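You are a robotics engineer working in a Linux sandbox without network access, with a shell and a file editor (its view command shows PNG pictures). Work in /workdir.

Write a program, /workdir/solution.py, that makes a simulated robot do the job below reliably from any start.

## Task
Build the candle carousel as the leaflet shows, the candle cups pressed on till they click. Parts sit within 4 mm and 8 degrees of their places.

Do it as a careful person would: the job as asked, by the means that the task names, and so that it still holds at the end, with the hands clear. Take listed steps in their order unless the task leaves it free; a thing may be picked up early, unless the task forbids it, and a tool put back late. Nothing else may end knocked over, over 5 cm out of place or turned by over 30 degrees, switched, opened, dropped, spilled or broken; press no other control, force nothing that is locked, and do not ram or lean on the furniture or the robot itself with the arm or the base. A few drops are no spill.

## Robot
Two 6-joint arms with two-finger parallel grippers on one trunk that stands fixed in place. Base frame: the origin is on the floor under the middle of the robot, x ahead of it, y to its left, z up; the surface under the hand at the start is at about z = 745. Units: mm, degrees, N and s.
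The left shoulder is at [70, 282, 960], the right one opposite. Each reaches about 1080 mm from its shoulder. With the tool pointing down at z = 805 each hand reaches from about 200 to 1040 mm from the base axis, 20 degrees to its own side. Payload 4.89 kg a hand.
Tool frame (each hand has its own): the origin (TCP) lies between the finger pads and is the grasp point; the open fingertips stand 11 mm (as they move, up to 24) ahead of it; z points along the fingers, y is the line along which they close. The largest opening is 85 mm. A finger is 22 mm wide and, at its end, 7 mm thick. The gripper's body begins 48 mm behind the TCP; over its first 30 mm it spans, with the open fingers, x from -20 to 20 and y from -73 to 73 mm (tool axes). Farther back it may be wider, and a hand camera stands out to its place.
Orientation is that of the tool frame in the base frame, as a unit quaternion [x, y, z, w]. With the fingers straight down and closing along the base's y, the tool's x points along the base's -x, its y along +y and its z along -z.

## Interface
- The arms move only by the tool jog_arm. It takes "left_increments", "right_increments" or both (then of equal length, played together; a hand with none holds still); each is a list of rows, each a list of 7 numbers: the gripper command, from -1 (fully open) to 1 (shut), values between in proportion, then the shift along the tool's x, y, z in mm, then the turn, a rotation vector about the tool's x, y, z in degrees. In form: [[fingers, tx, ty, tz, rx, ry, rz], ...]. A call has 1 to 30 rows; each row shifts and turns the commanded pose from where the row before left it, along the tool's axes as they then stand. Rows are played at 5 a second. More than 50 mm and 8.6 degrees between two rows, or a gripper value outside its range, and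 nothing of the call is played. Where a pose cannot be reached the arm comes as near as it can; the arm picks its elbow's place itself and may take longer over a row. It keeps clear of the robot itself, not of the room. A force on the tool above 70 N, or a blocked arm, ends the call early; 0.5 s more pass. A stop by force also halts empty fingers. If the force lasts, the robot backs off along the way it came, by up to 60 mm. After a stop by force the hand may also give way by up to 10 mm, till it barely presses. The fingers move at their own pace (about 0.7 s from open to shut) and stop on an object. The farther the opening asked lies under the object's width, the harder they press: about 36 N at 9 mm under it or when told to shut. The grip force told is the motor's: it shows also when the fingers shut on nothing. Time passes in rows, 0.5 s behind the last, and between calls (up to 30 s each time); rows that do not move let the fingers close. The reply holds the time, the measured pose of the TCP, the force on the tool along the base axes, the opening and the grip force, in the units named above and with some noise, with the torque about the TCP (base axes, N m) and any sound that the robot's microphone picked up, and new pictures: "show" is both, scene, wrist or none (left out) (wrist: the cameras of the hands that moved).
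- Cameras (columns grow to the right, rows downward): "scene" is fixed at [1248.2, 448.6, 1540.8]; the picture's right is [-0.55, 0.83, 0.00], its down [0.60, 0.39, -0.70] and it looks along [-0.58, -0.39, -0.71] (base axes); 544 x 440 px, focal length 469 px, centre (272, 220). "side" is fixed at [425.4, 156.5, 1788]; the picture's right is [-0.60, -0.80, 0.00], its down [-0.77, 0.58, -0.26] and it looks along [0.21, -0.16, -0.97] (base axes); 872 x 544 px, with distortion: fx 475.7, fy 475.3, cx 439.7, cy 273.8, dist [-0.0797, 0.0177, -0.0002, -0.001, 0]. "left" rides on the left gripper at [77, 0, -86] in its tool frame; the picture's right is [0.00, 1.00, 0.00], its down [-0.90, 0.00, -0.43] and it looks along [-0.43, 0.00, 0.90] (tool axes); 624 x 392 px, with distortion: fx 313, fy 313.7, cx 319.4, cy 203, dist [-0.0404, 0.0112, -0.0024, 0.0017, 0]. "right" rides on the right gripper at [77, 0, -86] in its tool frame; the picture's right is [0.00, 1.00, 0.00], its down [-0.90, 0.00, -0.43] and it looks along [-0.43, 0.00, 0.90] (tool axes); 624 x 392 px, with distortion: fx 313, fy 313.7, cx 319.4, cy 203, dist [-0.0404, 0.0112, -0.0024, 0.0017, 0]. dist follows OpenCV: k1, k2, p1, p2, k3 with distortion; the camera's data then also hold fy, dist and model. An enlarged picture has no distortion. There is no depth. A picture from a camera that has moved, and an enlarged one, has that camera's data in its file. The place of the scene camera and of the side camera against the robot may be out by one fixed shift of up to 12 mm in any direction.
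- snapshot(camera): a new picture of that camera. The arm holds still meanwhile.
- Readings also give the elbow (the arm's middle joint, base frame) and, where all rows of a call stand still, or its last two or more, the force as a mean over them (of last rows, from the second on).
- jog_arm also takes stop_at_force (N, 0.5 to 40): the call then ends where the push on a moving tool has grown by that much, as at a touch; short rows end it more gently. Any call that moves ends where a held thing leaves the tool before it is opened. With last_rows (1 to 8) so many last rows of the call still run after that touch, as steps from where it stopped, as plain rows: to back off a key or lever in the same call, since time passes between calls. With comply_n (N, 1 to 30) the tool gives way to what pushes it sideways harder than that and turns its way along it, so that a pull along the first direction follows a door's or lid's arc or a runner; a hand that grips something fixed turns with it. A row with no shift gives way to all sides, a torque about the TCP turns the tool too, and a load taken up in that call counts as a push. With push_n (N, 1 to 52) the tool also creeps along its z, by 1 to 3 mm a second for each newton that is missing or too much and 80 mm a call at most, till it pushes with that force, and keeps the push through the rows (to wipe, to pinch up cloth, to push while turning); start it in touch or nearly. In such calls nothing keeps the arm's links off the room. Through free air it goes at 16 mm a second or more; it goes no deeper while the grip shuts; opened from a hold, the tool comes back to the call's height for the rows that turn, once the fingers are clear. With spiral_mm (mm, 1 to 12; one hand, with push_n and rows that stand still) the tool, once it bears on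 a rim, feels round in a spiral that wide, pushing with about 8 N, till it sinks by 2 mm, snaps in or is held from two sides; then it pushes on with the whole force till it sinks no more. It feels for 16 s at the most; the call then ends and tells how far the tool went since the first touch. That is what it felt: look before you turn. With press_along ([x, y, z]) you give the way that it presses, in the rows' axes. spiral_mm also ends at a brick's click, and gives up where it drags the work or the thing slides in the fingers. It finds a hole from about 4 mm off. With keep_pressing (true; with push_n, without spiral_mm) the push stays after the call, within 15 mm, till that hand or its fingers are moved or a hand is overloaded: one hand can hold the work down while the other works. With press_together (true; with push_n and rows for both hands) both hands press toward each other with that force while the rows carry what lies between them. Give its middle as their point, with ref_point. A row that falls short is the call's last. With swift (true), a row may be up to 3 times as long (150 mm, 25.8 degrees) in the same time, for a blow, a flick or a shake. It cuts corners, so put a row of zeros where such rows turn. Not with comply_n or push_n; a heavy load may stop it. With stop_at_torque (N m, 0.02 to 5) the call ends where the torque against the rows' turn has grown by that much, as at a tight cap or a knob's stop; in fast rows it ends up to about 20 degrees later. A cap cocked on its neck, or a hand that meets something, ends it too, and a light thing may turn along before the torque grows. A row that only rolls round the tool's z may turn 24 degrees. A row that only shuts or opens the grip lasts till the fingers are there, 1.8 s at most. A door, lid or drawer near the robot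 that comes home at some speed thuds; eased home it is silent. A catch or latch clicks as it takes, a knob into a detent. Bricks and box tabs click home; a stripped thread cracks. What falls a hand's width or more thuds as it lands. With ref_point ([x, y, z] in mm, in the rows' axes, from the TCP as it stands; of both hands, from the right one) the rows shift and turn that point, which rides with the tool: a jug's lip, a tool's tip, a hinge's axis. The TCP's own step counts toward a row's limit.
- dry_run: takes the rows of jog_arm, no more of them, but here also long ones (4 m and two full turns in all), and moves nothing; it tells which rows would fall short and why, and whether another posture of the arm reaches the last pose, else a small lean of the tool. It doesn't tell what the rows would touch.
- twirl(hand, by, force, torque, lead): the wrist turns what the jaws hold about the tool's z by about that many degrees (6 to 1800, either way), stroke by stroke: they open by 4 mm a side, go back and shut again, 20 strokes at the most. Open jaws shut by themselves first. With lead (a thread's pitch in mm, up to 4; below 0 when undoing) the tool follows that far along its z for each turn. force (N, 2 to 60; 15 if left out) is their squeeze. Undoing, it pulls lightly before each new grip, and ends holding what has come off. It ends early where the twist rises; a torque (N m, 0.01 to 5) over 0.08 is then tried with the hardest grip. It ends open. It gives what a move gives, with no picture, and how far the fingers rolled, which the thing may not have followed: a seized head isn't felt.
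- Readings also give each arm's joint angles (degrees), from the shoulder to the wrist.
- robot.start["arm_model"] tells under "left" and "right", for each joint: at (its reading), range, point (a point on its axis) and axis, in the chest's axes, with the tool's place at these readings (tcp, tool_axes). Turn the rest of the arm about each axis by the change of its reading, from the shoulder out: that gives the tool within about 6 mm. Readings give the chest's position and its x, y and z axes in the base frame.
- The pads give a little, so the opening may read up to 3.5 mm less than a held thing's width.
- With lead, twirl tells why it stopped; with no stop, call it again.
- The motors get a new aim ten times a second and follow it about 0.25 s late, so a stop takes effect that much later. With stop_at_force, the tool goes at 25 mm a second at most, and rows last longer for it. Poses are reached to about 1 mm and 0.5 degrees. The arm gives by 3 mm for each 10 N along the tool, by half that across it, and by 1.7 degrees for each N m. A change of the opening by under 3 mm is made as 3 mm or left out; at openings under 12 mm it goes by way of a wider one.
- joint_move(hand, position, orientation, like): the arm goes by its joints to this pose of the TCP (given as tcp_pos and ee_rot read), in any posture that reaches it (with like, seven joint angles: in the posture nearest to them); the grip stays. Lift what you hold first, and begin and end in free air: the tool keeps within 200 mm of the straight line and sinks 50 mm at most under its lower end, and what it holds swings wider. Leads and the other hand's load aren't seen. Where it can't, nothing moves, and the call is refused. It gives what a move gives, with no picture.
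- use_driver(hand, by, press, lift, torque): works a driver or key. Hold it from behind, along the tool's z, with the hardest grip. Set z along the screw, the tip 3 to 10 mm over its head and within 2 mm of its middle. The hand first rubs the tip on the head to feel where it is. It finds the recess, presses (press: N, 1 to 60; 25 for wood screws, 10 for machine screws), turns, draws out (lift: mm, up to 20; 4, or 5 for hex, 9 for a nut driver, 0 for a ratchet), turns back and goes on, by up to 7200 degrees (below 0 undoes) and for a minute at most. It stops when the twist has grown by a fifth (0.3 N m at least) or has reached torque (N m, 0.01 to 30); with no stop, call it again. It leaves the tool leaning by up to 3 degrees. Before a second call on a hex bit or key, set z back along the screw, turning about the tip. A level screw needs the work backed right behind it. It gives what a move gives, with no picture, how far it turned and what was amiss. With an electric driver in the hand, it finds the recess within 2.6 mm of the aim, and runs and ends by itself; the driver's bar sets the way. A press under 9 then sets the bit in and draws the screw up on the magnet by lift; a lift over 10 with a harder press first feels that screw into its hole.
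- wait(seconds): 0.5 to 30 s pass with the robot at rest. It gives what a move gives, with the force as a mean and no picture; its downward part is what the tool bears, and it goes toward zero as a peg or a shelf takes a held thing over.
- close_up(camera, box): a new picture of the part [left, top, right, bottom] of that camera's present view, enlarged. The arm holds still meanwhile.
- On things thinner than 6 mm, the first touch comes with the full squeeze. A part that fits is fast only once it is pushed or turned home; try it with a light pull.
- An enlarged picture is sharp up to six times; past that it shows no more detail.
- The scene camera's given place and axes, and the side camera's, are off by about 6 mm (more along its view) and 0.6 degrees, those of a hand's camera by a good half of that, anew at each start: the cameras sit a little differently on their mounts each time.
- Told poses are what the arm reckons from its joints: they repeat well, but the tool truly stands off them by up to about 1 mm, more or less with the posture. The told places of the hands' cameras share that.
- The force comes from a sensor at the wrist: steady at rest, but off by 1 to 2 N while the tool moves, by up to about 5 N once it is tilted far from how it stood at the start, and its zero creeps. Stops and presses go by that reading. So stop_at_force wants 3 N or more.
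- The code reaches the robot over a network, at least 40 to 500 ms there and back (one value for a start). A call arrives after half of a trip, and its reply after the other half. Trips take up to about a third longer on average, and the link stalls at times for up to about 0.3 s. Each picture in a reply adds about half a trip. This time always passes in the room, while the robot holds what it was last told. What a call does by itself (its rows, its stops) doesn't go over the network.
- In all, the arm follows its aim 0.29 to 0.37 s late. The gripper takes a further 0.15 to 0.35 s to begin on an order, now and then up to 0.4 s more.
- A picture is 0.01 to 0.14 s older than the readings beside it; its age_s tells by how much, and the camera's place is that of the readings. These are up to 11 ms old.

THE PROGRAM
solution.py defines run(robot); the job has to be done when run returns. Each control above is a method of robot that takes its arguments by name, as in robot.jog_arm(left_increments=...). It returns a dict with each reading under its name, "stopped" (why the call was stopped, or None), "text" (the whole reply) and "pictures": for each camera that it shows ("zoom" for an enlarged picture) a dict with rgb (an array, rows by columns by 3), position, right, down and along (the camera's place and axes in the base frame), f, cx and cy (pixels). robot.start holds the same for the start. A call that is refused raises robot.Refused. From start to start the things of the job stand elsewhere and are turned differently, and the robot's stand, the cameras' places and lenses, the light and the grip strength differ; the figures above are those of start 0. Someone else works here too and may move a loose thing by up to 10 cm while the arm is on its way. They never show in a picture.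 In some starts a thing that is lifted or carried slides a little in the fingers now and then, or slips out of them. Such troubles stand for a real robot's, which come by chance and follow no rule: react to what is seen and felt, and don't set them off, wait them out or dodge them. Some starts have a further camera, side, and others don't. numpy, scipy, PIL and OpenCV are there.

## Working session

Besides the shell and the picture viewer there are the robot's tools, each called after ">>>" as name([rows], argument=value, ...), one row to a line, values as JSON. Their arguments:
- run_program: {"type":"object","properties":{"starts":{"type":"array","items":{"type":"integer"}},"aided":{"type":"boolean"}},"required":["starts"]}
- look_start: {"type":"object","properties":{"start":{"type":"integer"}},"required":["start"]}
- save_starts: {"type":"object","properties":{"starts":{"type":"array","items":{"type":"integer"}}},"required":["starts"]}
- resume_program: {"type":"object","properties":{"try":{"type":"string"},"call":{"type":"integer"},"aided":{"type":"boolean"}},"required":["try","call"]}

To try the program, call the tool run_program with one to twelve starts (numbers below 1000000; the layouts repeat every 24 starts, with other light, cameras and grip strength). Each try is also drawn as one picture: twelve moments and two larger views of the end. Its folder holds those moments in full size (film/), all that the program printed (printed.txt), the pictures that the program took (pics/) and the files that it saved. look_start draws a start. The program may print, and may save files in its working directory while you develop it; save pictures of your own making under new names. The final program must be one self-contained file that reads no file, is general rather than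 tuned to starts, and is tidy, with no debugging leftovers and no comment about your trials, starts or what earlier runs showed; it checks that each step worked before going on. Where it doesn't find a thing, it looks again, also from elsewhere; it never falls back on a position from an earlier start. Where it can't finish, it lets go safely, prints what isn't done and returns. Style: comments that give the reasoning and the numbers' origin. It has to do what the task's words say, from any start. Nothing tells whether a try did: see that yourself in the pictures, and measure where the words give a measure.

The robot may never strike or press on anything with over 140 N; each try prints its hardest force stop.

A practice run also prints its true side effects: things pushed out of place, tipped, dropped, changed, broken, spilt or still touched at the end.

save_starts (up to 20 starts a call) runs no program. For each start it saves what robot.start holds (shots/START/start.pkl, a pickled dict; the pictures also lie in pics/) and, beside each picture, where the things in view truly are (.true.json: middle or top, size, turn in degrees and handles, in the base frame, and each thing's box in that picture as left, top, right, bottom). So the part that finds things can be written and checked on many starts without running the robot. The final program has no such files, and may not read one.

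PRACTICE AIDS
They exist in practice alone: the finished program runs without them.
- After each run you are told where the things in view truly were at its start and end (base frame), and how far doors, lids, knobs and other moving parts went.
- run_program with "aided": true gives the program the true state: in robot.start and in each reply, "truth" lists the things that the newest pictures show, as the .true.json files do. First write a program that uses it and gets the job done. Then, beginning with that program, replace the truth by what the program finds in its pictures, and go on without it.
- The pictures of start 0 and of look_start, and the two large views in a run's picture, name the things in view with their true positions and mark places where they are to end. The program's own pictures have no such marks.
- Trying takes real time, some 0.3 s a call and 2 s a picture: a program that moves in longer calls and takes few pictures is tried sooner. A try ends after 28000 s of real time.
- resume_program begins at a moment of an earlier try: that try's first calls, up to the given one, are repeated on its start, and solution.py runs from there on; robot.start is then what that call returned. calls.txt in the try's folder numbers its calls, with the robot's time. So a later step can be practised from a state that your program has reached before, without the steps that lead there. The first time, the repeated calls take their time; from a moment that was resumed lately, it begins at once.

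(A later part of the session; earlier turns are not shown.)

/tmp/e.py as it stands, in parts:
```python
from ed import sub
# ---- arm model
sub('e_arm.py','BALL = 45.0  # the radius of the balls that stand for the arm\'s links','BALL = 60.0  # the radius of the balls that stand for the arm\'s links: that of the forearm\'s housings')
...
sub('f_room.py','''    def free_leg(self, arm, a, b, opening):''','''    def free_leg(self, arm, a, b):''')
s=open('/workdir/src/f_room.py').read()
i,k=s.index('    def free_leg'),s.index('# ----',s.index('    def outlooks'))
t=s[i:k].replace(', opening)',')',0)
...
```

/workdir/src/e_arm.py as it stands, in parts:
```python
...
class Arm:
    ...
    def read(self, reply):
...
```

```bash
cd /workdir; cat src/e_arm.py src/f_room.py
```

```text
# ---------------------------------------------------------------------------------------------
# One arm with its gripper and camera.
# ---------------------------------------------------------------------------------------------

BALL = 60.0  # the radius of the balls that stand for the arm's links: that of the forearm's housings


class Kinematics:
    """One arm's joint angles for tool poses, in closed form, from the robot's own arm model.

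    The arm swings about an upright axis; shoulder, elbow and first wrist joint work in one
    upright plane; the last two wrist axes cross in the wrist's centre. Only the posture that the
    arm starts in (elbow up, wrist not flipped) is used.
    """

    def __init__(self, model, chest):
        joints = [0, 1, 3, 4, 5, 6]
        self.at = np.array(model["at"])[joints]
        self.limits = np.array(model["range"])[joints]
        p = move(chest, np.array(model["point"])[joints])
        a = np.array(model["axis"])[joints] @ chest[:3, :3].T
        tool = chest @ pose(np.array(model["tool_axes"]).T, model["tcp"])
        wrist = p[5] + np.dot(p[4] - p[5], a[5]) * a[5]
        self.shoulder = np.array([p[0, 0], p[0, 1], p[1, 2]])
        self.hand = norm(tool[:3, 3] - wrist)
        self.aside = np.dot(wrist - p[0], a[1])
        self.upper = norm(np.cross(p[2] - p[1], a[1]))
        self.fore = norm(np.cross(p[3] - p[2], a[1]))
        self.link = abs(np.dot(wrist - p[3], a[4]))
        self.signs = np.array([np.sign(a[0, 2]), 1, 1, 1, np.sign(np.dot(a[4], np.cross(a[1], Z))),
                               -np.sign(np.dot(a[5], tool[:3, 2]))])
        self.zero = np.zeros(6)
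        self.zero = self.at - self.solve(tool[None])[0][0]

    def solve(self, tools):
        """Joint angles (nan where out of reach) and the centres of balls that cover forearm and wrist."""
        z, x = tools[:, :3, 2], tools[:, :3, 0]
        wrist = tools[:, :3, 3] - self.hand * z
        v = wrist - self.shoulder
        v[norm(v[:, :2]) < 260] = np.nan  # Nearer than this, the arm has to swing too fast to follow.
        with np.errstate(invalid="ignore"):
            azimuth = heading(v) - np.degrees(np.arcsin(self.aside / norm(v[:, :2])))
            out, side = ring(1, azimuth), ring(1, azimuth + 90)
            link = unit(np.cross(z, side))
            joint = wrist - self.link * link
            r, h = np.sum((joint - self.shoulder) * out, 1), joint[:, 2] - self.shoulder[2]
            bend = np.arccos((r * r + h * h - self.upper ** 2 - self.fore ** 2) / (2 * self.upper * self.fore))
        lean = np.arctan2(r, h) - np.arctan2(self.fore * np.sin(bend), self.upper + self.fore * np.cos(bend))
        pitch = np.arctan2(link[:, 2], np.sum(link * out, 1))
        yaw = np.arcsin(np.clip(np.sum(z * side, 1), -1, 1))
        roll = np.arctan2(np.sum(np.cross(link, x) * z, 1), -np.sum(link * x, 1))
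        q = np.column_stack([azimuth, np.degrees([lean, bend, lean + bend + pitch, yaw, roll]).T])
        q = q * self.signs + self.zero
        q[:, 5] = wrap(q[:, 5])
        # The forearm runs 127 mm to one side of the wrist, and so 7 mm short of the shoulder's plane.
        outer = -np.sign(self.aside) * side
        elbow = self.shoulder + self.upper * (np.sin(lean)[:, None] * out + np.cos(lean)[:, None] * Z) - 7 * outer
        balls = [elbow + k * (joint + 127 * outer - elbow) for k in np.linspace(0, 1, 9)]
        balls += [joint + 65 * outer, joint, wrist - 50 * link, wrist]
        return q, np.stack(balls, 1)

    def usable(self, q):
        """Inside the joints' ranges, with the elbow not quite stretched and the wrist not folded."""
        with np.errstate(invalid="ignore"):
            return (np.all((q > self.limits[:, 0] + 3) & (q < self.limits[:, 1] - 3), 1) & (q[:, 2] > 12)
                    & (q[:, 3] > 5) & (np.abs(q[:, 4] - 90) < 72))

    def glide(self, a, b):
        """A straight move in small steps, without a. The last joint turns evenly, so it stays in its range."""
        first, last = self.solve(np.array([a, b]))[0][:, 5]
        turning = abs(last - first) + angle_between(a[:3, 2], b[:3, 2])
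        run = b[:3, 3] - a[:3, 3]
        count = int(np.ceil(max(norm(run) / 13, np.nan_to_num(turning) / 3.5, 1)))
        parts = np.arange(1, count + 1) / count
        path = np.array([pose((swing(a[:3, 2], a[:3, 2] + k * (b[:3, 2] - a[:3, 2])) @ a)[:3, :3], a[:3, 3] + k * run)
                         for k in parts])
        rolls = self.signs[5] * (self.solve(path)[0][:, 5] - first - parts * (last - first))
        return [t @ turn(Z, roll) for t, roll in zip(path, np.nan_to_num(rolls))]


DOWN = pose(np.diag([-1.0, 1.0, -1.0]))  # fingers down, the camera on the robot's side
# The hand camera in the tool's frame, as the robot's description gives it.
CAMERA = pose(np.column_stack([Y, np.cross(unit([-0.431, 0, 0.902]), Y), unit([-0.431, 0, 0.902])]), [77, 0, -86])


def between(a, b, step=40.0, angle=8.0):
    """The poses of a straight, evenly turning move from a to b, without a."""
    spin = rotvec(b[:3, :3] @ a[:3, :3].T)
    run = b[:3, 3] - a[:3, 3]
    n = int(max(1, np.ceil(norm(run) / step), np.ceil(np.degrees(norm(spin)) / angle)))
    return [pose(cv2.Rodrigues(spin * k / n)[0] @ a[:3, :3], a[:3, 3] + run * k / n) for k in range(1, n + 1)]


def thinned(start, path, stride):
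    """As few of a path's poses as keep each row within `stride` mm and 8.3 degrees (the robot allows 50 and 8.6)."""
    rows = [start]
    for here, ahead in zip(path, path[1:]):
        step = offset(ahead, rows[-1])
        if norm(step[:3]) > stride or np.degrees(norm(step[3:])) > 8.3:
            rows += between(rows[-1], here, stride, 8.3)
    return rows[1:] + between(rows[-1], path[-1], stride, 8.3)


def leaning(azimuth, tilt, yaw):
    """The tool pointing down, turned by `yaw` and then tipped by `tilt` toward a compass direction."""
    return turn(ring(1, azimuth - 90), tilt) @ turn(Z, yaw) @ DOWN


def zoom_box(camera, lens, points, margin=1.15):
    """The part of a camera's picture that holds these points; at least a sixth, which is still sharp."""
    q = move(inv(camera), points)
    uv = [lens["cx"], lens["cy"]] + lens["f"] * q[:, :2] / np.maximum(q[:, 2:], 1)
    size = np.array(lens["rgb"].shape[1::-1], float)
    low, high = np.clip(uv.min(0), 0, size), np.clip(uv.max(0), 0, size)
    half = size / 2 * np.clip(np.max(margin * (high - low) / size), 1 / 6, 1)
    middle = np.clip((low + high) / 2, half, size - half)
    return [int(round(v)) for v in (*(middle - half), *(middle + half))]


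class Setback(Exception):
    """Something went otherwise than planned. near: where a part may have gone astray."""

    def __init__(self, text, near=None):
        super().__init__(text)
        self.near = near


class Arm:
    def __init__(self, robot, name):
        self.robot, self.name = robot, name
        start = robot.start
        chest = pose(np.array(start["chest axes"]).T, start["chest position"])
        self.kin = Kinematics(start["arm_model"][name], chest)
        self.lens = start["pictures"][name]
        self.mount = np.eye(4)  # how the camera truly sits, against how it is told to
        self.bias = np.zeros(3)  # added to this arm's told places, so that both arms agree on where things are
        self.tint = np.zeros(3)
        self.read(start)
        self.aim, self.doubt = self.at, np.ones(2)
        self.asked = self.opening
        self.held = None  # the thing in the fingers, and its pose in the tool's frame
        self.grasp = None  # the grasp that it was taken with
        self.narrowest = 0.0  # Shut farther than this, the fingers no longer have that grasp.
        self.regrasp = False  # whether the thing is to be put down again
        self.out = False  # whether this is the arm at work
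        self.berth = 0.0  # further room to leave round the links, once they have met something
        self.way_out = None  # while the hand is in among things: the pose in free air that it can go straight to

    def read(self, reply):
        def value(key):
            return np.array(reply[f"{self.name}_{key}"], float)
        self.at = pose(Rotation.from_quat(value("ee_rot")).as_matrix(), value("tcp_pos") + self.bias)
        self.force = value("force")
        self.opening = float(value("grip_width"))
        self.stopped = reply.get("stopped")
        self.text = reply.get("text", "")

    def jog(self, path, opening=None, **options):
        """Plays a list of tool poses, one to a row. Tells whether the tool got to the end."""
        if opening is not None:
            self.asked = opening
        grip = float(np.clip(1 - self.asked / 42.5, -1, 1))
        for first in range(0, len(path), 30):
            poses = [self.aim, *path[first:first + 30]]
            steps = [inv(a) @ b for a, b in zip(poses, poses[1:])]
            rows = [[grip, *s[:3, 3].tolist(), *np.degrees(rotvec(s)).tolist()] for s in steps]
            self.read(self.robot.jog_arm(**{f"{self.name}_increments": rows}, **options))
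            self.track(poses[0], poses[-1])
            if self.held and ("left the tool" in self.text or self.opening < self.narrowest):
                self.slipped()
            if self.stopped and "blocked" in self.text:
                self.berth += 10
                raise Setback(f"the {self.name} arm has met something")
            if self.stopped or norm(offset(self.at, poses[-1])[:3]) > 8:
                return False
        return True

    def slipped(self):
        """Finds out whether the load has gone, or has only twisted in the fingers and needs a new grasp."""
        held, self.held = self.held, None
        self.grip(0)
        if self.opening < 1:
            raise Setback(f"a {held[0].kind} has slipped out of the fingers", self.at[:3, 3])
        self.held, self.narrowest, self.regrasp = held, 1.0, True
        raise Setback(f"a {held[0].kind} has twisted in the fingers")

    def track(self, begun, sent):
        """Keeps the pose that the robot is commanded to, from which the next rows count.

        The arm settles up to 0.5 mm and 0.25 degrees off that pose, so each reading is only
        averaged in. After a touch the robot keeps to the rows' line; after any other stop it starts
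        anew from the measured pose.
        """
        run = sent[:3, 3] - begun[:3, 3]
        if self.stopped and "row's line" in self.text:
            sent = shift(np.dot(self.at[:3, 3] - sent[:3, 3], unit(run)) * unit(run)) @ sent
            self.doubt[1] += np.degrees(norm(offset(sent, begun)[3:])) ** 2  # The turn was cut short too.
        elif self.stopped or "out of reach" in self.text:
            self.aim, self.doubt = self.at, np.array([0.3, 0.3])
            return
        # Variances in units of a reading's own. A doubt about the axes grows into one about the place.
        self.doubt += [0.05 + self.doubt[1] * (norm(run) / 100) ** 2, 0.02]
        gain = self.doubt / (self.doubt + 1)
        self.aim, self.doubt = nudged(sent, offset(self.at, sent) * np.repeat(gain, 3), sent[:3, 3]), gain

    def go(self, goal, step=40.0, **options):
        return self.jog(between(self.aim, goal, step), **options)

    def creep(self, goal, force=8.0, step=5.0):
        """A slow move that ends at a touch. Tells whether the tool got to the goal."""
        return self.go(goal, step, stop_at_force=force)

    def withdraw(self):
        """Leaves a tight place the way that was found to be free."""
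        goal, self.way_out = self.way_out, None
        if goal is not None and not (self.creep(goal, 15) or self.creep(goal, 25)):
            self.way_out = goal
            raise Setback("the hand is caught on its way out")

    def grip(self, opening):
        """Opens or shuts the fingers and waits for them."""
        self.jog([self.aim] * 3, opening)

    def camera(self, tool):
        return tool @ CAMERA @ self.mount

    def look(self, points=None):
        """A picture of these points, or of all that the camera sees."""
        width, height = self.lens["rgb"].shape[1::-1]
        area = [0, 0, width, height] if points is None else zoom_box(self.camera(self.at), self.lens, points)
        picture = self.robot.close_up(camera=self.name, box=area)["pictures"]["zoom"]
        view = View({**picture, "position": picture["position"] + self.bias}, self.mount)
        view.tool = view.told @ inv(CAMERA)  # told with more digits than the tool's own reading
        view.tint = self.tint
        view.blockers = [(fingers(round(self.opening)), view.tool)]
        if self.held:
            view.blockers.append((self.held[0].shape, view.tool @ self.held[1]))
        return view


# ---------------------------------------------------------------------------------------------
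# What is where, and how an arm gets about between it.
# ---------------------------------------------------------------------------------------------

MARGIN = 10.0  # free space round the hand on its travels; it cuts corners a little
TIGHTEST = 1.5  # the least gap on slow moves: places are known to about 1 mm
GROUND_GRACE = 1.5  # A fingertip that brushes the mat upsets nothing, so gaps to the ground count as this much wider.


class Thing:
    """A part or a fixture. A part in the carousel has a parent, and rides with it."""

    def __init__(self, kind, shape, t):
        self.kind, self.shape, self.pose = kind, shape, t
        self.parent = self.seat = None
        self.tries = 0

    @property
    def centre(self):
        return move(self.pose, self.shape.middle)

    def outline(self, margin=0.0):
        """A few points round the thing, for a camera to aim at."""
        points = self.shape.corners[::len(self.shape.corners) // 40 + 1]
        return move(self.pose, points + margin * unit(points - self.shape.middle))

    def touches(self, other):
        return self.shape.nearest(move(inv(self.pose) @ other.pose, other.shape.points)[None], 2)[0] < 2

    def rides_on(self, other):
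        return self.parent is not None and (self.parent is other or self.parent.rides_on(other))


class Room:
    def __init__(self, arms, mat):
        self.arms = arms
        self.base = Thing("base", BASE, mat @ BASE_ON_MAT)
        self.parts = [self.base]  # and the parts that are known, but for one in a hand
        # Until they have been looked at, the leaflet may be anywhere behind the mat, and the 140 mm spindle anywhere.
        self.leaflet = box("white", (160, 600), (-500, 500), (-10, 330), 100).placed(mat)
        self.clutter = 160.0
        self.lay_out(mat)

    def lay_out(self, mat):
        self.mat = mat
        self.fixtures = [Thing("fixture", shape, mat @ t) for shape, t in FIXTURES]
        self.ground = (MAT + TABLE).placed(mat)
        self.walls = WALLS.placed(mat)

    def things(self, *but):
        return [thing for thing in self.fixtures + self.parts if thing not in but]

    def blockers(self, *but):
        return [(thing.shape, thing.pose) for thing in self.things(*but)]

    def set_pose(self, thing, t):
        change = t @ inv(thing.pose)
        for other in self.parts:
            if other is thing or other.rides_on(thing):
                other.pose = change @ other.pose

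    def floor(self, points):
        """The height of the mat or the table under each point."""
        local = move(inv(self.mat), points)
        on_mat = np.all(np.abs(local[..., :2]) <= MAT.high[:2], -1)
        return self.mat[2, 3] - MAT_THICKNESS * ~on_mat

    def from_edge(self, points):
        """How far these points lie behind the table's front edge."""
        return move(inv(self.mat), points)[..., 0] - TABLE.low[0]

    def from_axis(self, points):
        """How far these points lie from the carousel's axis."""
        return norm((points - self.base.centre)[..., :2])

    def exposure(self, points):
        """From 0 to about 1, the harm if a part fell from these points: it may bounce off the table or into the carousel."""
        scatter = 90 + 0.5 * (points[..., 2] - self.mat[2, 3])
        return np.maximum(1 - self.from_edge(points) / scatter, 0) + 0.35 * np.clip((150 - self.from_axis(points)) / 60, 0, 1)

    def elbow_room(self, arm, tools):
        """Quick test of many tool poses: the free space between the arm's links and walls, table and leaflet."""
        q, balls = arm.kin.solve(tools)
        good = arm.kin.usable(q)
        gaps = np.full(len(tools), -99.0)
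        found = [shape.nearest(balls[good], 2 * BALL) for shape in (self.walls, self.ground, self.leaflet)]
        gaps[good] = np.min(found, 0) - BALL - arm.berth
        return gaps

    def above_clutter(self, tools, opening, held=None):
        """Whether hand and load pass over any loose part, even one that has been moved since it was seen."""
        points = gripper(round(opening)).corners
        if held:
            points = np.vstack([points, move(held[1], held[0].shape.corners)])
        return (points @ tools[:, 2, :3].T + tools[:, 2, 3]).min(0) >= self.mat[2, 3] + self.clutter

    def gaps(self, arm, tools, opening, held=None, things=None, touching=()):
        """The free space round arm, hand and load at each tool pose, up to 15 mm; -99 if out of reach.

        things: what to keep clear of, if not all. The load may touch the ground and those in `touching`.
        """
        cap = 15.0
        gaps = self.elbow_room(arm, tools)
        good = gaps > -99
        if not good.any():
            return gaps
        tools = tools[good]
        hand = gripper(round(opening))
        outline = move_each(tools, np.vstack([hand.points[::3], hand.corners]))
        balls = arm.kin.solve(tools)[1]
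        found = [gaps[good], self.ground.nearest(outline, cap) + GROUND_GRACE]
        found += [shape.nearest(outline, cap) for shape in (self.walls, self.leaflet)]
        if held:
            found.append(self.leaflet.nearest(move_each(tools @ held[1], held[0].shape.corners), cap) + MARGIN / 2)
        for other in self.arms:
            if other is not arm and not other.out:  # One that is out will have drawn back by then.
                theirs = np.vstack([other.kin.solve(other.at[None])[1][0], move(other.at, hand.corners)])
                mine = np.concatenate([balls, move_each(tools, hand.corners)], 1)
                found.append(norm(mine[:, :, None] - theirs).min((1, 2)) - 2 * BALL - MARGIN)
        back = inv(tools)
        for thing in self.things() if things is None else things:
            size, centre = thing.shape.radius + cap, thing.centre
            if norm(balls - centre).min() < size + BALL:
                found.append(thing.shape.nearest(move(inv(thing.pose), balls), cap + BALL) - BALL)
            bodies = [(hand, back)]
            if held and thing not in touching:
                bodies.append((held[0].shape, inv(held[1]) @ back))
            for body, frames in bodies:
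                near = body.nearest(move_each(frames, centre[None]), size) < size
                if near.any():
                    found.append(np.full(len(tools), cap))
                    found[-1][near] = body.nearest(move_each(frames[near] @ thing.pose, thing.shape.points), cap)
        gaps[good] = np.min(found, 0)
        return gaps

    def shaft(self, arm, tool, way, opening, things, held=None, touching=(), least=TIGHTEST):
        """The straight move from a tool pose into free air, and the tightest gap on it (-99 if under `least`)."""
        moves = np.r_[0, 3, 6, np.arange(10, 220, 10)][:, None] * way
        tools = np.array([shift(m) @ tool for m in moves])
        high = self.above_clutter(tools, opening, held)
        tightest = np.inf
        for first, last in ((0, 4), (4, 11), (11, 17), (17, len(moves))):
            for k, gap in enumerate(self.gaps(arm, tools[first:last], opening, held, things, touching), first):
                tightest = min(tightest, gap)
                if tightest < least:
                    return moves[k], -99.0
                if high[k] and gap >= MARGIN and self.gaps(arm, tools[k:k + 1], opening, held, touching)[0] >= MARGIN:
                    return moves[k], tightest
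        return moves[-1], -99.0

    def free_leg(self, arm, a, b):
        """Rows for a straight move through free air, or None. Near an end that is low or tight, the way may be so too."""
        path = np.array([a, *arm.kin.glide(a, b)])
        low = ~self.above_clutter(path, opening, arm.held)
        if np.any(low & (norm(path[:, :2, 3] - a[:2, 3]) > 30) & (norm(path[:, :2, 3] - b[:2, 3]) > 30)):
            return None
        for measure in (lambda: self.elbow_room(arm, path), lambda: self.gaps(arm, path, opening, arm.held)):
            gaps = measure()
            rising, sinking = (np.cumprod(g < MARGIN - 1).astype(bool) & (g >= max(g[0], -20) - 1) for g in (gaps, gaps[::-1]))
            if not np.all(((gaps >= MARGIN - 1) | rising | sinking[::-1])[2:]):
                return None
        return thinned(a, list(path[1:]), 30 if arm.held else 45)

    def route(self, arm, goal, opening):
        """Rows that take the tool through free air to the goal, as directly as may be; None if there is no way.

        A detour has a corner near each end: higher up, drawn toward the shoulder, or farther from the walls.
        """
        def detours(t):
            back = unit((arm.kin.shoulder - t[:3, 3]) * [1, 1, 0])
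            inward = -self.mat[:3, 1] * np.sign(move(inv(self.mat), t[:3, 3])[1])
            lifts = max(arm.aim[2, 3], goal[2, 3]) - t[2, 3] + np.array([0, 30, 70, 120, 180, 260])
            moves = np.array(corners([0, *lifts], (0, 60, 200), (0, 60, 140))) @ [Z, back, inward]
            vias = np.array([shift(m) @ t for m in np.unique(moves, axis=0)])
            vias = vias[self.above_clutter(vias, opening, arm.held) & (self.elbow_room(arm, vias) > MARGIN)]
            return vias[self.gaps(arm, vias, opening, arm.held) >= MARGIN]

        if self.gaps(arm, goal[None], opening, arm.held)[0] < 0:
            return None
        direct = self.free_leg(arm, arm.aim, goal, opening)
        if direct:
            return direct
        firsts, lasts = detours(arm.aim), detours(goal)
        a, b = firsts[:, None, :3, 3], lasts[None, :, :3, 3]
        lengths = norm(a - arm.aim[:3, 3]) + norm(b - a) + norm(goal[:3, 3] - b)
        if arm.held:
            lengths += 300 * (self.exposure(a) + self.exposure(b))
        first_leg = functools.lru_cache(None)(lambda i: self.free_leg(arm, arm.aim, firsts[i], opening))
        last_leg = functools.lru_cache(None)(lambda k: self.free_leg(arm, lasts[k], goal, opening))
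        for _ in range(150):
            if not np.isfinite(lengths).any():
                break
            i, k = np.unravel_index(lengths.argmin(), lengths.shape)
            if not first_leg(i):
                lengths[i] = np.inf
            elif not last_leg(k):
                lengths[:, k] = np.inf
            elif middle := self.free_leg(arm, firsts[i], lasts[k], opening):
                return first_leg(i) + middle + last_leg(k)
            else:  # Ways close to a blocked one are likely to be blocked too.
                lengths += 50 * (norm(a - a[i]) < 50) + 50 * (norm(b - b[:, k]) < 50)
                lengths[i, k] = np.inf
        return None

    def outlooks(self, arm, points, turns, count, opening, but=(), distances=(150, 190, 240, 300, 380)):
        """Up to `count` tool poses from which the hand camera sees these points well, from different sides.

        turns: the tool's orientations to choose from, the favourite first.
        but: the things that the points belong to.
        """
        centre = (points.min(0) + points.max(0)) / 2
        lens, camera = arm.lens, CAMERA @ arm.mount
        rays = unit(corners(np.linspace(-0.6, 0.6, 5), np.linspace(-0.45, 0.45, 5), [1]))
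        spots = move(camera, np.concatenate([d * rays for d in distances]))
        tools = np.array([pose(r[:3, :3], centre - r[:3, :3] @ spot) for r in turns for spot in spots])
        merit = -np.repeat(np.minimum(np.arange(len(turns)), 1) * 0.5, len(spots))
        if arm.held:
            merit -= 2.5 * self.exposure(tools[:, :3, 3])
        good = self.above_clutter(tools, opening, arm.held) & (self.elbow_room(arm, tools) > MARGIN)
        tools, merit = tools[good], merit[good]
        if not len(tools):
            return []
        local = move_each(inv(tools), points).reshape(-1, 3)
        q = move(inv(camera), local)
        seen = np.all(np.abs(q[:, :2]) < q[:, 2:] * np.array(lens["rgb"].shape[1::-1]) * 0.46 / lens["f"], 1)
        for shape, t in [(fingers(round(opening)), np.eye(4))] + ([(arm.held[0].shape, arm.held[1])] if arm.held else []):
            seen[seen] = ~shape.hides(move(inv(t), local[seen]), move(inv(t), camera[:3, 3]), 2)
        eyes = (tools @ camera)[:, :3, 3]
        seen = seen.reshape(len(tools), -1)
        merit += 2 * seen.mean(1) - norm(eyes - centre) / 400
        merit[seen.mean(1) < 0.4] = -np.inf
        chosen, checked, blockers = [], np.zeros(len(tools), bool), self.blockers(*but)
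        while len(chosen) < count and np.isfinite(merit).any():
            apart = np.min([np.full(len(eyes), 35.0)] + [angle_between(eyes - centre, eyes[k] - centre) for k in chosen], 0)
            merit[apart < 10] = -np.inf
            order = [k for k in np.argsort(-merit - apart / 35) if np.isfinite(merit[k])]
            if order and checked[order[0]]:
                chosen.append(order[0])
                continue
            some = [k for k in order if not checked[k]][:8]  # The slow tests are run on the best few alone.
            checked[some] = True
            for k, gap in zip(some, self.gaps(arm, tools[some], opening, arm.held)):
                merit[k] -= np.inf if gap < MARGIN else 2 * np.mean(seen[k] & hidden(points, eyes[k], blockers))
        return [tools[k] for k in chosen]
```

```bash
cd /workdir/dev; python3 - <<'EOF'
s=open('/tmp/e.py').read()
i=s.index("s=open('/workdir/src/f_room.py').read()")
t="from ed import sub\n"+s[i:].replace("i,k=s.index('    def free_leg'),s.index('# ----',s.index('    def outlooks'))","i,k=s.index('    def free_leg'),len(s)")
open('/tmp/e2.py','w').write(t)
EOF
PYTHONPATH=. python3 /tmp/e2.py; cd ..; cat src/j_bench.py
```

```text
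# ---------------------------------------------------------------------------------------------
# Looking round the bench, and keeping the room's model true to it.
# ---------------------------------------------------------------------------------------------

# In the leaflet's order: what each kind goes on, its seats there, and how far it slides to get home.
SEATS = {"cup": ("base", [shift(ring(PIN_CIRCLE, a, BASE_TOP)) for a in (0, 120, 240)], 6),
         "spindle": ("base", [shift(BASE_TOP * Z)], BUSH_TOP - BASE_TOP),
         "turntable": ("spindle", [shift(COLLAR_TOP * Z) @ turn(Z, 60)], 140 - COLLAR_TOP),
         "tree": ("turntable", [shift(ring(PEG_CIRCLE, a, 6)) for a in (0, 120, 240)], 9),
         "candle": ("cup", [shift(9 * Z)], 12),
         "hub": ("spindle", [shift(122 * Z) @ turn(Z, 30)], 18),
         "vane": ("hub", [turn(Z, a) @ shift([TAB_CIRCLE, 0, 6]) for a in range(0, 360, 60)], 12),
         "finial": ("hub", [shift(24 * Z)], 8)}
WORKTOP = np.array([(-195, -530), (260, 500)])  # where parts can lie within reach, in the mat's frame


class Impasse(Exception):
    """The job cannot be finished."""


def seat_pose(kind, parent, seat):
    return parent.pose @ SEATS[kind][1][seat]


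def first_sight(robot, arms):
    """The mat's pose from the first pictures; failing that, from new ones with the hands higher and tipped outward."""
    pictures = robot.start["pictures"]
    for _ in range(3):
        views = {name: whole_view(picture) for name, picture in pictures.items()}
        mat = find_mat(list(views.values()))
        if mat is not None:
            return fit(MAT + BASE.placed(BASE_ON_MAT), mat, [views[arm.name] for arm in arms],
                       belief((10, 10, 1), (0.1, 0.1, 1.5)), 15)
        for arm in arms:
            arm.go(shift(40 * Z) @ arm.aim @ turn(Y, -8))
        pictures = {name: robot.snapshot(camera=name)["pictures"][name] for name in pictures}
    raise Impasse("the mat with the kit is nowhere to be seen")


class Bench:
    """Only one arm is out over the mat at a time; the other one waits, drawn back."""

    def __init__(self, robot):
        self.arms = [Arm(robot, name) for name in ("left", "right")]
        self.room = Room(self.arms, first_sight(robot, self.arms))
        self.base = self.room.base
        self.ready, self.active = [], None  # the arms whose cameras are calibrated, and the one that is out
        self.random = np.random.default_rng(2)

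    # Getting about

    def travel(self, arm, goal, opening=None):
        """Takes the tool through free air to the goal. Tells whether there was a way.

        The fingers are set only there: where the way begins, the spindle may still stand between their links.
        """
        arm.withdraw()
        path = self.room.route(arm, goal)
        if path and not arm.jog(path):
            raise Setback(f"the {arm.name} arm was stopped on its way", arm.at[:3, 3])
        if path and opening not in (None, arm.asked):
            arm.grip(opening)
        return bool(path)

    def enter(self, arm, tool, way, height, opening=None):
        """Goes to free air along `way` from a tool pose, and from there in to that height over it."""
        self.use(arm)
        if not self.travel(arm, shift(way) @ tool, opening):
            raise Setback(f"the {arm.name} arm finds no way")
        arm.way_out = arm.aim
        if norm(way) > height and not arm.creep(shift(height * unit(way)) @ tool):
            raise Setback("something is in the hand's way", tool[:3, 3])

    def park(self, arm):
        toward = heading(self.room.mat[:3, 3] - arm.kin.shoulder)
        for reach, part, height in itertools.product((370, 430, 500), (0.3, 0.6, 1), (1080, 1020)):
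            place = arm.kin.shoulder * [1, 1, 0] + ring(reach, part * toward, height)
            if self.travel(arm, shift(place) @ leaning(0, 0, part * toward), 0):
                return

    def use(self, arm):
        if self.active not in (None, arm):
            self.park(self.active)
            self.active.out = False
        self.active, arm.out = arm, True

    def arm_for(self, point, loyalty=80.0):
        """The nearer arm; the one that is out stays at work unless it is that much farther off."""
        if self.active and self.active.held:
            return self.active
        return min(self.ready, key=lambda arm: norm(point - arm.kin.shoulder) - loyalty * (arm is self.active))

    def views_of(self, arm, points, count, but=(), turns=None, **options):
        """Pictures of these points from different sides."""
        self.use(arm)
        arm.withdraw()
        toward = heading(points.mean(0) - arm.kin.shoulder)
        turns = turns or [leaning(toward, tilt, toward) for tilt in (10, 0, 30)]
        tools = self.room.outlooks(arm, points, turns, count, but, **options)
        tools.sort(key=lambda tool: norm(tool[:3, 3] - arm.aim[:3, 3]))
        return [arm.look(points) for tool in tools if self.travel(arm, tool)]

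    # Getting started

    def feel(self, arm, base):
        """The base's pose with its height as a fingertip finds it, and how sure that height is.

        Pictures alone leave a doubt of about 1 mm between the base's height and the camera's.
        """
        toward = heading(base[:3, 3] - arm.kin.shoulder)
        tool = shift(base[:3, 3] + ring(-40, toward, BASE_TOP + fingertip(0))) @ leaning(0, 0, toward)
        way, gap = self.room.shaft(arm, shift(15 * Z) @ tool, Z, 0, self.room.things())
        if gap >= TIGHTEST:
            self.enter(arm, tool, way + 15 * Z, 5, 0)
            if not arm.creep(shift(-5 * Z) @ tool, 3, 1) and abs(arm.at[2, 3] - tool[2, 3]) < 3:
                return shift((arm.at[2, 3] - tool[2, 3]) * Z) @ base, 0.1
        return base, 3

    def calibrate(self, arm):
        """Learns how a hand's camera sits, with the hand turned and tipped every way over the base."""
        toward, views = heading(self.base.centre - arm.kin.shoulder), []
        for tilt, roll in ((30, 0), (10, 90), (15, 170), (0, 0), (10, -90), (30, -110)):
            views += self.views_of(arm, self.base.outline(9), 1, [self.base], [leaning(toward, tilt, toward - roll)])
        if len(views) < 3:
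            return
        mount, base = fit_mount(self.base.pose, 3, views)
        if support(BASE, base, views) < 0.55:
            self.find_base(views)
            return
        mount, base = fit_mount(*self.feel(arm, base), views)
        if not self.ready:
            self.base.pose = base
            self.room.lay_out(shift((base[2, 3] - self.room.mat[2, 3]) * Z) @ self.room.mat)
        arm.mount, arm.tint = mount, mat_tint(views, self.room.mat, self.room.blockers())
        if norm(self.base.pose[:3, 3] - base[:3, 3]) < 3:  # Any more than that, and the base has been moved.
            arm.bias = self.base.pose[:3, 3] - base[:3, 3]
        else:
            self.base.pose = base
        self.ready.append(arm)

    def get_bearings(self):
        for arm in self.arms:
            self.park(arm)
        for arm in self.arms * 2:
            if arm not in self.ready and norm(self.base.centre - arm.kin.shoulder) < 1060:
                self.calibrate(arm)
        if not self.ready:
            raise Impasse("no hand camera gets a clear view of the base")
        mat = self.room.mat
        behind = move(mat, corners(np.linspace(180, 400, 3), np.linspace(-300, 300, 5), (0, 220)))
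        for arm in self.ready[::-1]:
            turns = [leaning(heading(behind.mean(0) - arm.kin.shoulder), tilt, heading(mat[:3, 0])) for tilt in (30, 15)]
            leaflet = find_leaflet(self.views_of(arm, behind, 3, turns=turns, distances=(450, 550)), mat)
            if leaflet:
                self.room.leaflet = leaflet
                break
        views = self.sweep()
        whole = join([MAT] + [shape.placed(t) for shape, t in FIXTURES])
        self.room.lay_out(fit(whole, mat, views, belief((5, 5, 0.02), (0.01, 0.01, 1)), 8, [(BASE, self.base.pose)]))
        # The spindle has too little colour to be found by it, so its holder is the first place to look.
        self.room.parts.append(Thing("spindle", SHAPES["spindle"], self.room.mat @ FIXTURES[-1][1]))
        self.review(views, *WORKTOP, self.room.parts[-1])
        if not self.missing().get("spindle"):
            self.room.clutter = SHAPES["candle"].high[2] + 6

    # Loose parts

    def loose(self, kind=None):
        return [p for p in self.room.parts if p is not self.base and not p.parent and kind in (None, p.kind)]

    def missing(self):
        """How many of each kind are unaccounted for."""
        known = [p.kind for p in self.room.parts] + [arm.held[0].kind for arm in self.arms if arm.held]
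        return {kind: n - known.count(kind) for kind, n in KIT.items() if n > known.count(kind)}

    def sweep(self, jitter=0.0):
        """Pictures of the whole worktop, two of each of twelve overlapping tiles."""
        mat, views = self.room.mat, []
        tile = np.array(corners(np.linspace(-85, 85, 4), np.linspace(-140, 140, 4), (0, 30)))
        tiles = [move(mat, tile + [x, y, 0] + jitter * self.random.uniform(-1, 1, 3) * [1, 1, 0])
                 for y in (-390, -140, 110, 360) for x in (-130, 10, 150)]
        for arm in sorted(self.ready, key=lambda arm: arm is not self.active):
            for points in tiles:
                if self.arm_for(points.mean(0), 0) is arm:
                    toward = heading(points.mean(0) - arm.kin.shoulder)
                    turns = [leaning(toward, tilt, heading(mat[:3, 0])) for tilt in (0, 15, 30)]
                    views += self.views_of(arm, points, 2, turns=turns, distances=(300, 380))
        return views

    def review(self, views, low, high, doubted=None):
        """Brings the loose parts up to date with the views, and looks for missing ones in a box of the mat's frame.

        A part is struck off if its colour has gone; the doubted one is unless its edges are confirmed too.
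        """
        loose = self.loose()
        finder = Finder(self.room, views, loose)
        for part in loose:
            best = finder.best_views(part.centre)
            clear = [view for view in best if view.sees(part.outline(), finder.known).mean() > 0.8]
            if len(clear) >= 2 or part is doubted:
                seen = finder.refine(part.kind, part.pose, best)
                if seen:
                    part.pose = seen.pose
                elif part is doubted or finder.judge(part.kind, part.pose, clear).colour < 0.15:
                    self.room.parts.remove(part)
        if self.missing():
            found = Finder(self.room, views).find(self.missing(), low, high)
            self.room.parts += [Thing(seen.kind, SHAPES[seen.kind], seen.pose) for seen in found]
        for part in self.loose():
            self.adopt(part)

    def scan(self, point, radius, doubted=None):
        """Looks over the worktop round a point."""
        local = move(inv(self.room.mat), point)
        middle = np.clip(local[:2], *WORKTOP)
        low, high = np.clip([middle - radius, middle + radius], *WORKTOP)
        points = move(self.room.mat, corners(*np.linspace(low, high, 3).T, (0, np.clip(local[2], 20, 150))))
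        self.review(self.views_of(self.arm_for(point), points, 3), low, high, doubted)

    def search(self, kind):
        """Looks for a missing part all over the worktop, and then closely wherever its colour shows."""
        views = self.sweep(40)
        self.review(views, *WORKTOP)
        for seed in list(itertools.islice(Finder(self.room, views).seeds(TELLING_PAINT[kind], *WORKTOP), 5)):
            if kind in self.missing():
                self.scan(seed, 45)

    # The carousel

    def free_seats(self, kind):
        on, seats, _ = SEATS[kind]
        return [(parent, seat) for parent in self.room.parts for seat in range(len(seats))
                if parent.kind == on and (parent.parent or parent is self.base)
                and not any((p.kind, p.parent, p.seat) == (kind, parent, seat) for p in self.room.parts)]

    def mount(self, part, parent, seat):
        """Enters a part as being in its seat. Only a disc keeps the turn that it was seen to have."""
        part.parent, part.seat = parent, seat
        if part.kind not in PEG_PERIOD:
            self.room.set_pose(part, seat_pose(part.kind, parent, seat))

    @staticmethod
    def sits(kind, t, seat):
        """Whether a part at this pose is home, well within the 4 mm and 8 degrees asked for."""
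        miss = inv(seat) @ t
        askew = np.degrees(norm(rotvec(miss))) if kind == "vane" else angle_between(miss[:3, 2], Z)
        return abs(miss[2, 3]) < 2.2 and norm(miss[:2, 3]) < 3.5 and askew < 6.5

    def adopt(self, part):
        """A loose part that is seen in a free seat belongs to the carousel."""
        for parent, seat in self.free_seats(part.kind):
            if self.sits(part.kind, part.pose, seat_pose(part.kind, parent, seat)):
                self.mount(part, parent, seat)

    def follow(self, thing, views, reach=3.0):
        """Measures anew where a piece of the carousel is: the base slides, the spindle leans and the discs spin."""
        fixed = [p for p in self.room.parts if p.parent is thing and "spindle" not in (p.kind, thing.kind)]
        shape = join([thing.shape] + [p.shape.placed(inv(thing.pose) @ p.pose) for p in fixed])
        blockers = self.room.blockers(thing, *fixed)
        guess, prior = thing.pose, belief((3, 3, 0.02), (0.01, 0.01, 3))
        if thing.parent:
            guess, prior = seat_pose(thing.kind, thing.parent, thing.seat), belief((2, 2, 0.4), (1, 1, 3))
            guess = guess @ turn(Z, heading((inv(guess) @ thing.pose)[:3, 0]))
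        t = fit(shape, guess, views, prior, reach, blockers, np.zeros(3), thing.pose)
        if thing.kind in PEG_PERIOD or reach > 3:
            half = 180 if fixed else PEG_PERIOD.get(thing.kind, 120) // 2
            spin = max(range(-half, half, 3), key=lambda a: support(shape, t @ turn(Z, a), views[:2], blockers, 1.2) - abs(a) / 5000)
            t = fit(shape, guess @ turn(Z, spin), views, prior, 2, blockers, np.zeros(3), t @ turn(Z, spin))
        if support(shape, t, views, blockers) < 0.45:
            return False
        self.room.set_pose(thing, t)
        return True

    def find_base(self, views):
        """Finds the base by its colour after it has been moved, by up to 100 mm or a little more."""
        steps = np.arange(-126, 127, 6)
        poses = np.array([shift(move(self.room.mat, [x, y, 0]) - self.room.mat[:3, 3]) for x in steps for y in steps]) @ self.base.pose
        finder = Finder(self.room, views, [p for p in self.room.parts if p is self.base or p.parent])
        before = self.base.pose
        self.room.set_pose(self.base, poses[finder.colour(BASE, poses, views)[0].argmax()])
        if not self.follow(self.base, views, 8):
            self.room.set_pose(self.base, before)

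    def verify(self, part):
        """Looks closely at a part that ought to be in its seat. If it is not, it counts as loose or as missing."""
        parent, arm = part.parent, self.arm_for(part.centre)
        points = part.outline(12) if parent is self.base else np.vstack([part.outline(), parent.outline()])
        views = self.views_of(arm, points, 2, [part, parent])
        for last in (False, True):
            self.follow(parent, views)
            if part.kind in ("spindle", *PEG_PERIOD):
                self.follow(part, views)
            seen = Finder(self.room, views, [part]).refine(part.kind, part.pose, views, 2)
            if seen.edges > 0.4 and self.sits(part.kind, seen.pose, seat_pose(part.kind, parent, part.seat)):
                return True
            if not last:
                views += self.views_of(arm, part.outline(15), 3, [part])
        self.room.parts = [p for p in self.room.parts if not p.rides_on(part)]
        part.parent = part.seat = None
        self.scan(part.centre, 60, part)
        return part.parent is not None

    def inspect(self):
        """Goes over the whole carousel, from the base up. Tells whether all its parts are still in their seats."""
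        built = [p for p in self.room.parts if p.parent]
        points = np.vstack([p.outline() for p in [self.base, *built]])
        views = self.views_of(self.arm_for(self.base.centre), points, 4, [self.base, *built])
        if not self.follow(self.base, views):
            self.find_base(views)
        sound = True
        for part in sorted(built, key=lambda p: list(SEATS).index(p.kind)):
            if part.kind == "cup" or part not in self.room.parts:  # A cup that has clicked stays on.
                continue
            if part.kind in ("spindle", *PEG_PERIOD):
                self.follow(part, views)
            seen = Finder(self.room, views, [part]).refine(part.kind, part.pose, views, 2)
            if seen.edges < 0.4 or not self.sits(part.kind, seen.pose, seat_pose(part.kind, part.parent, part.seat)):
                sound &= self.verify(part)
        return sound
```

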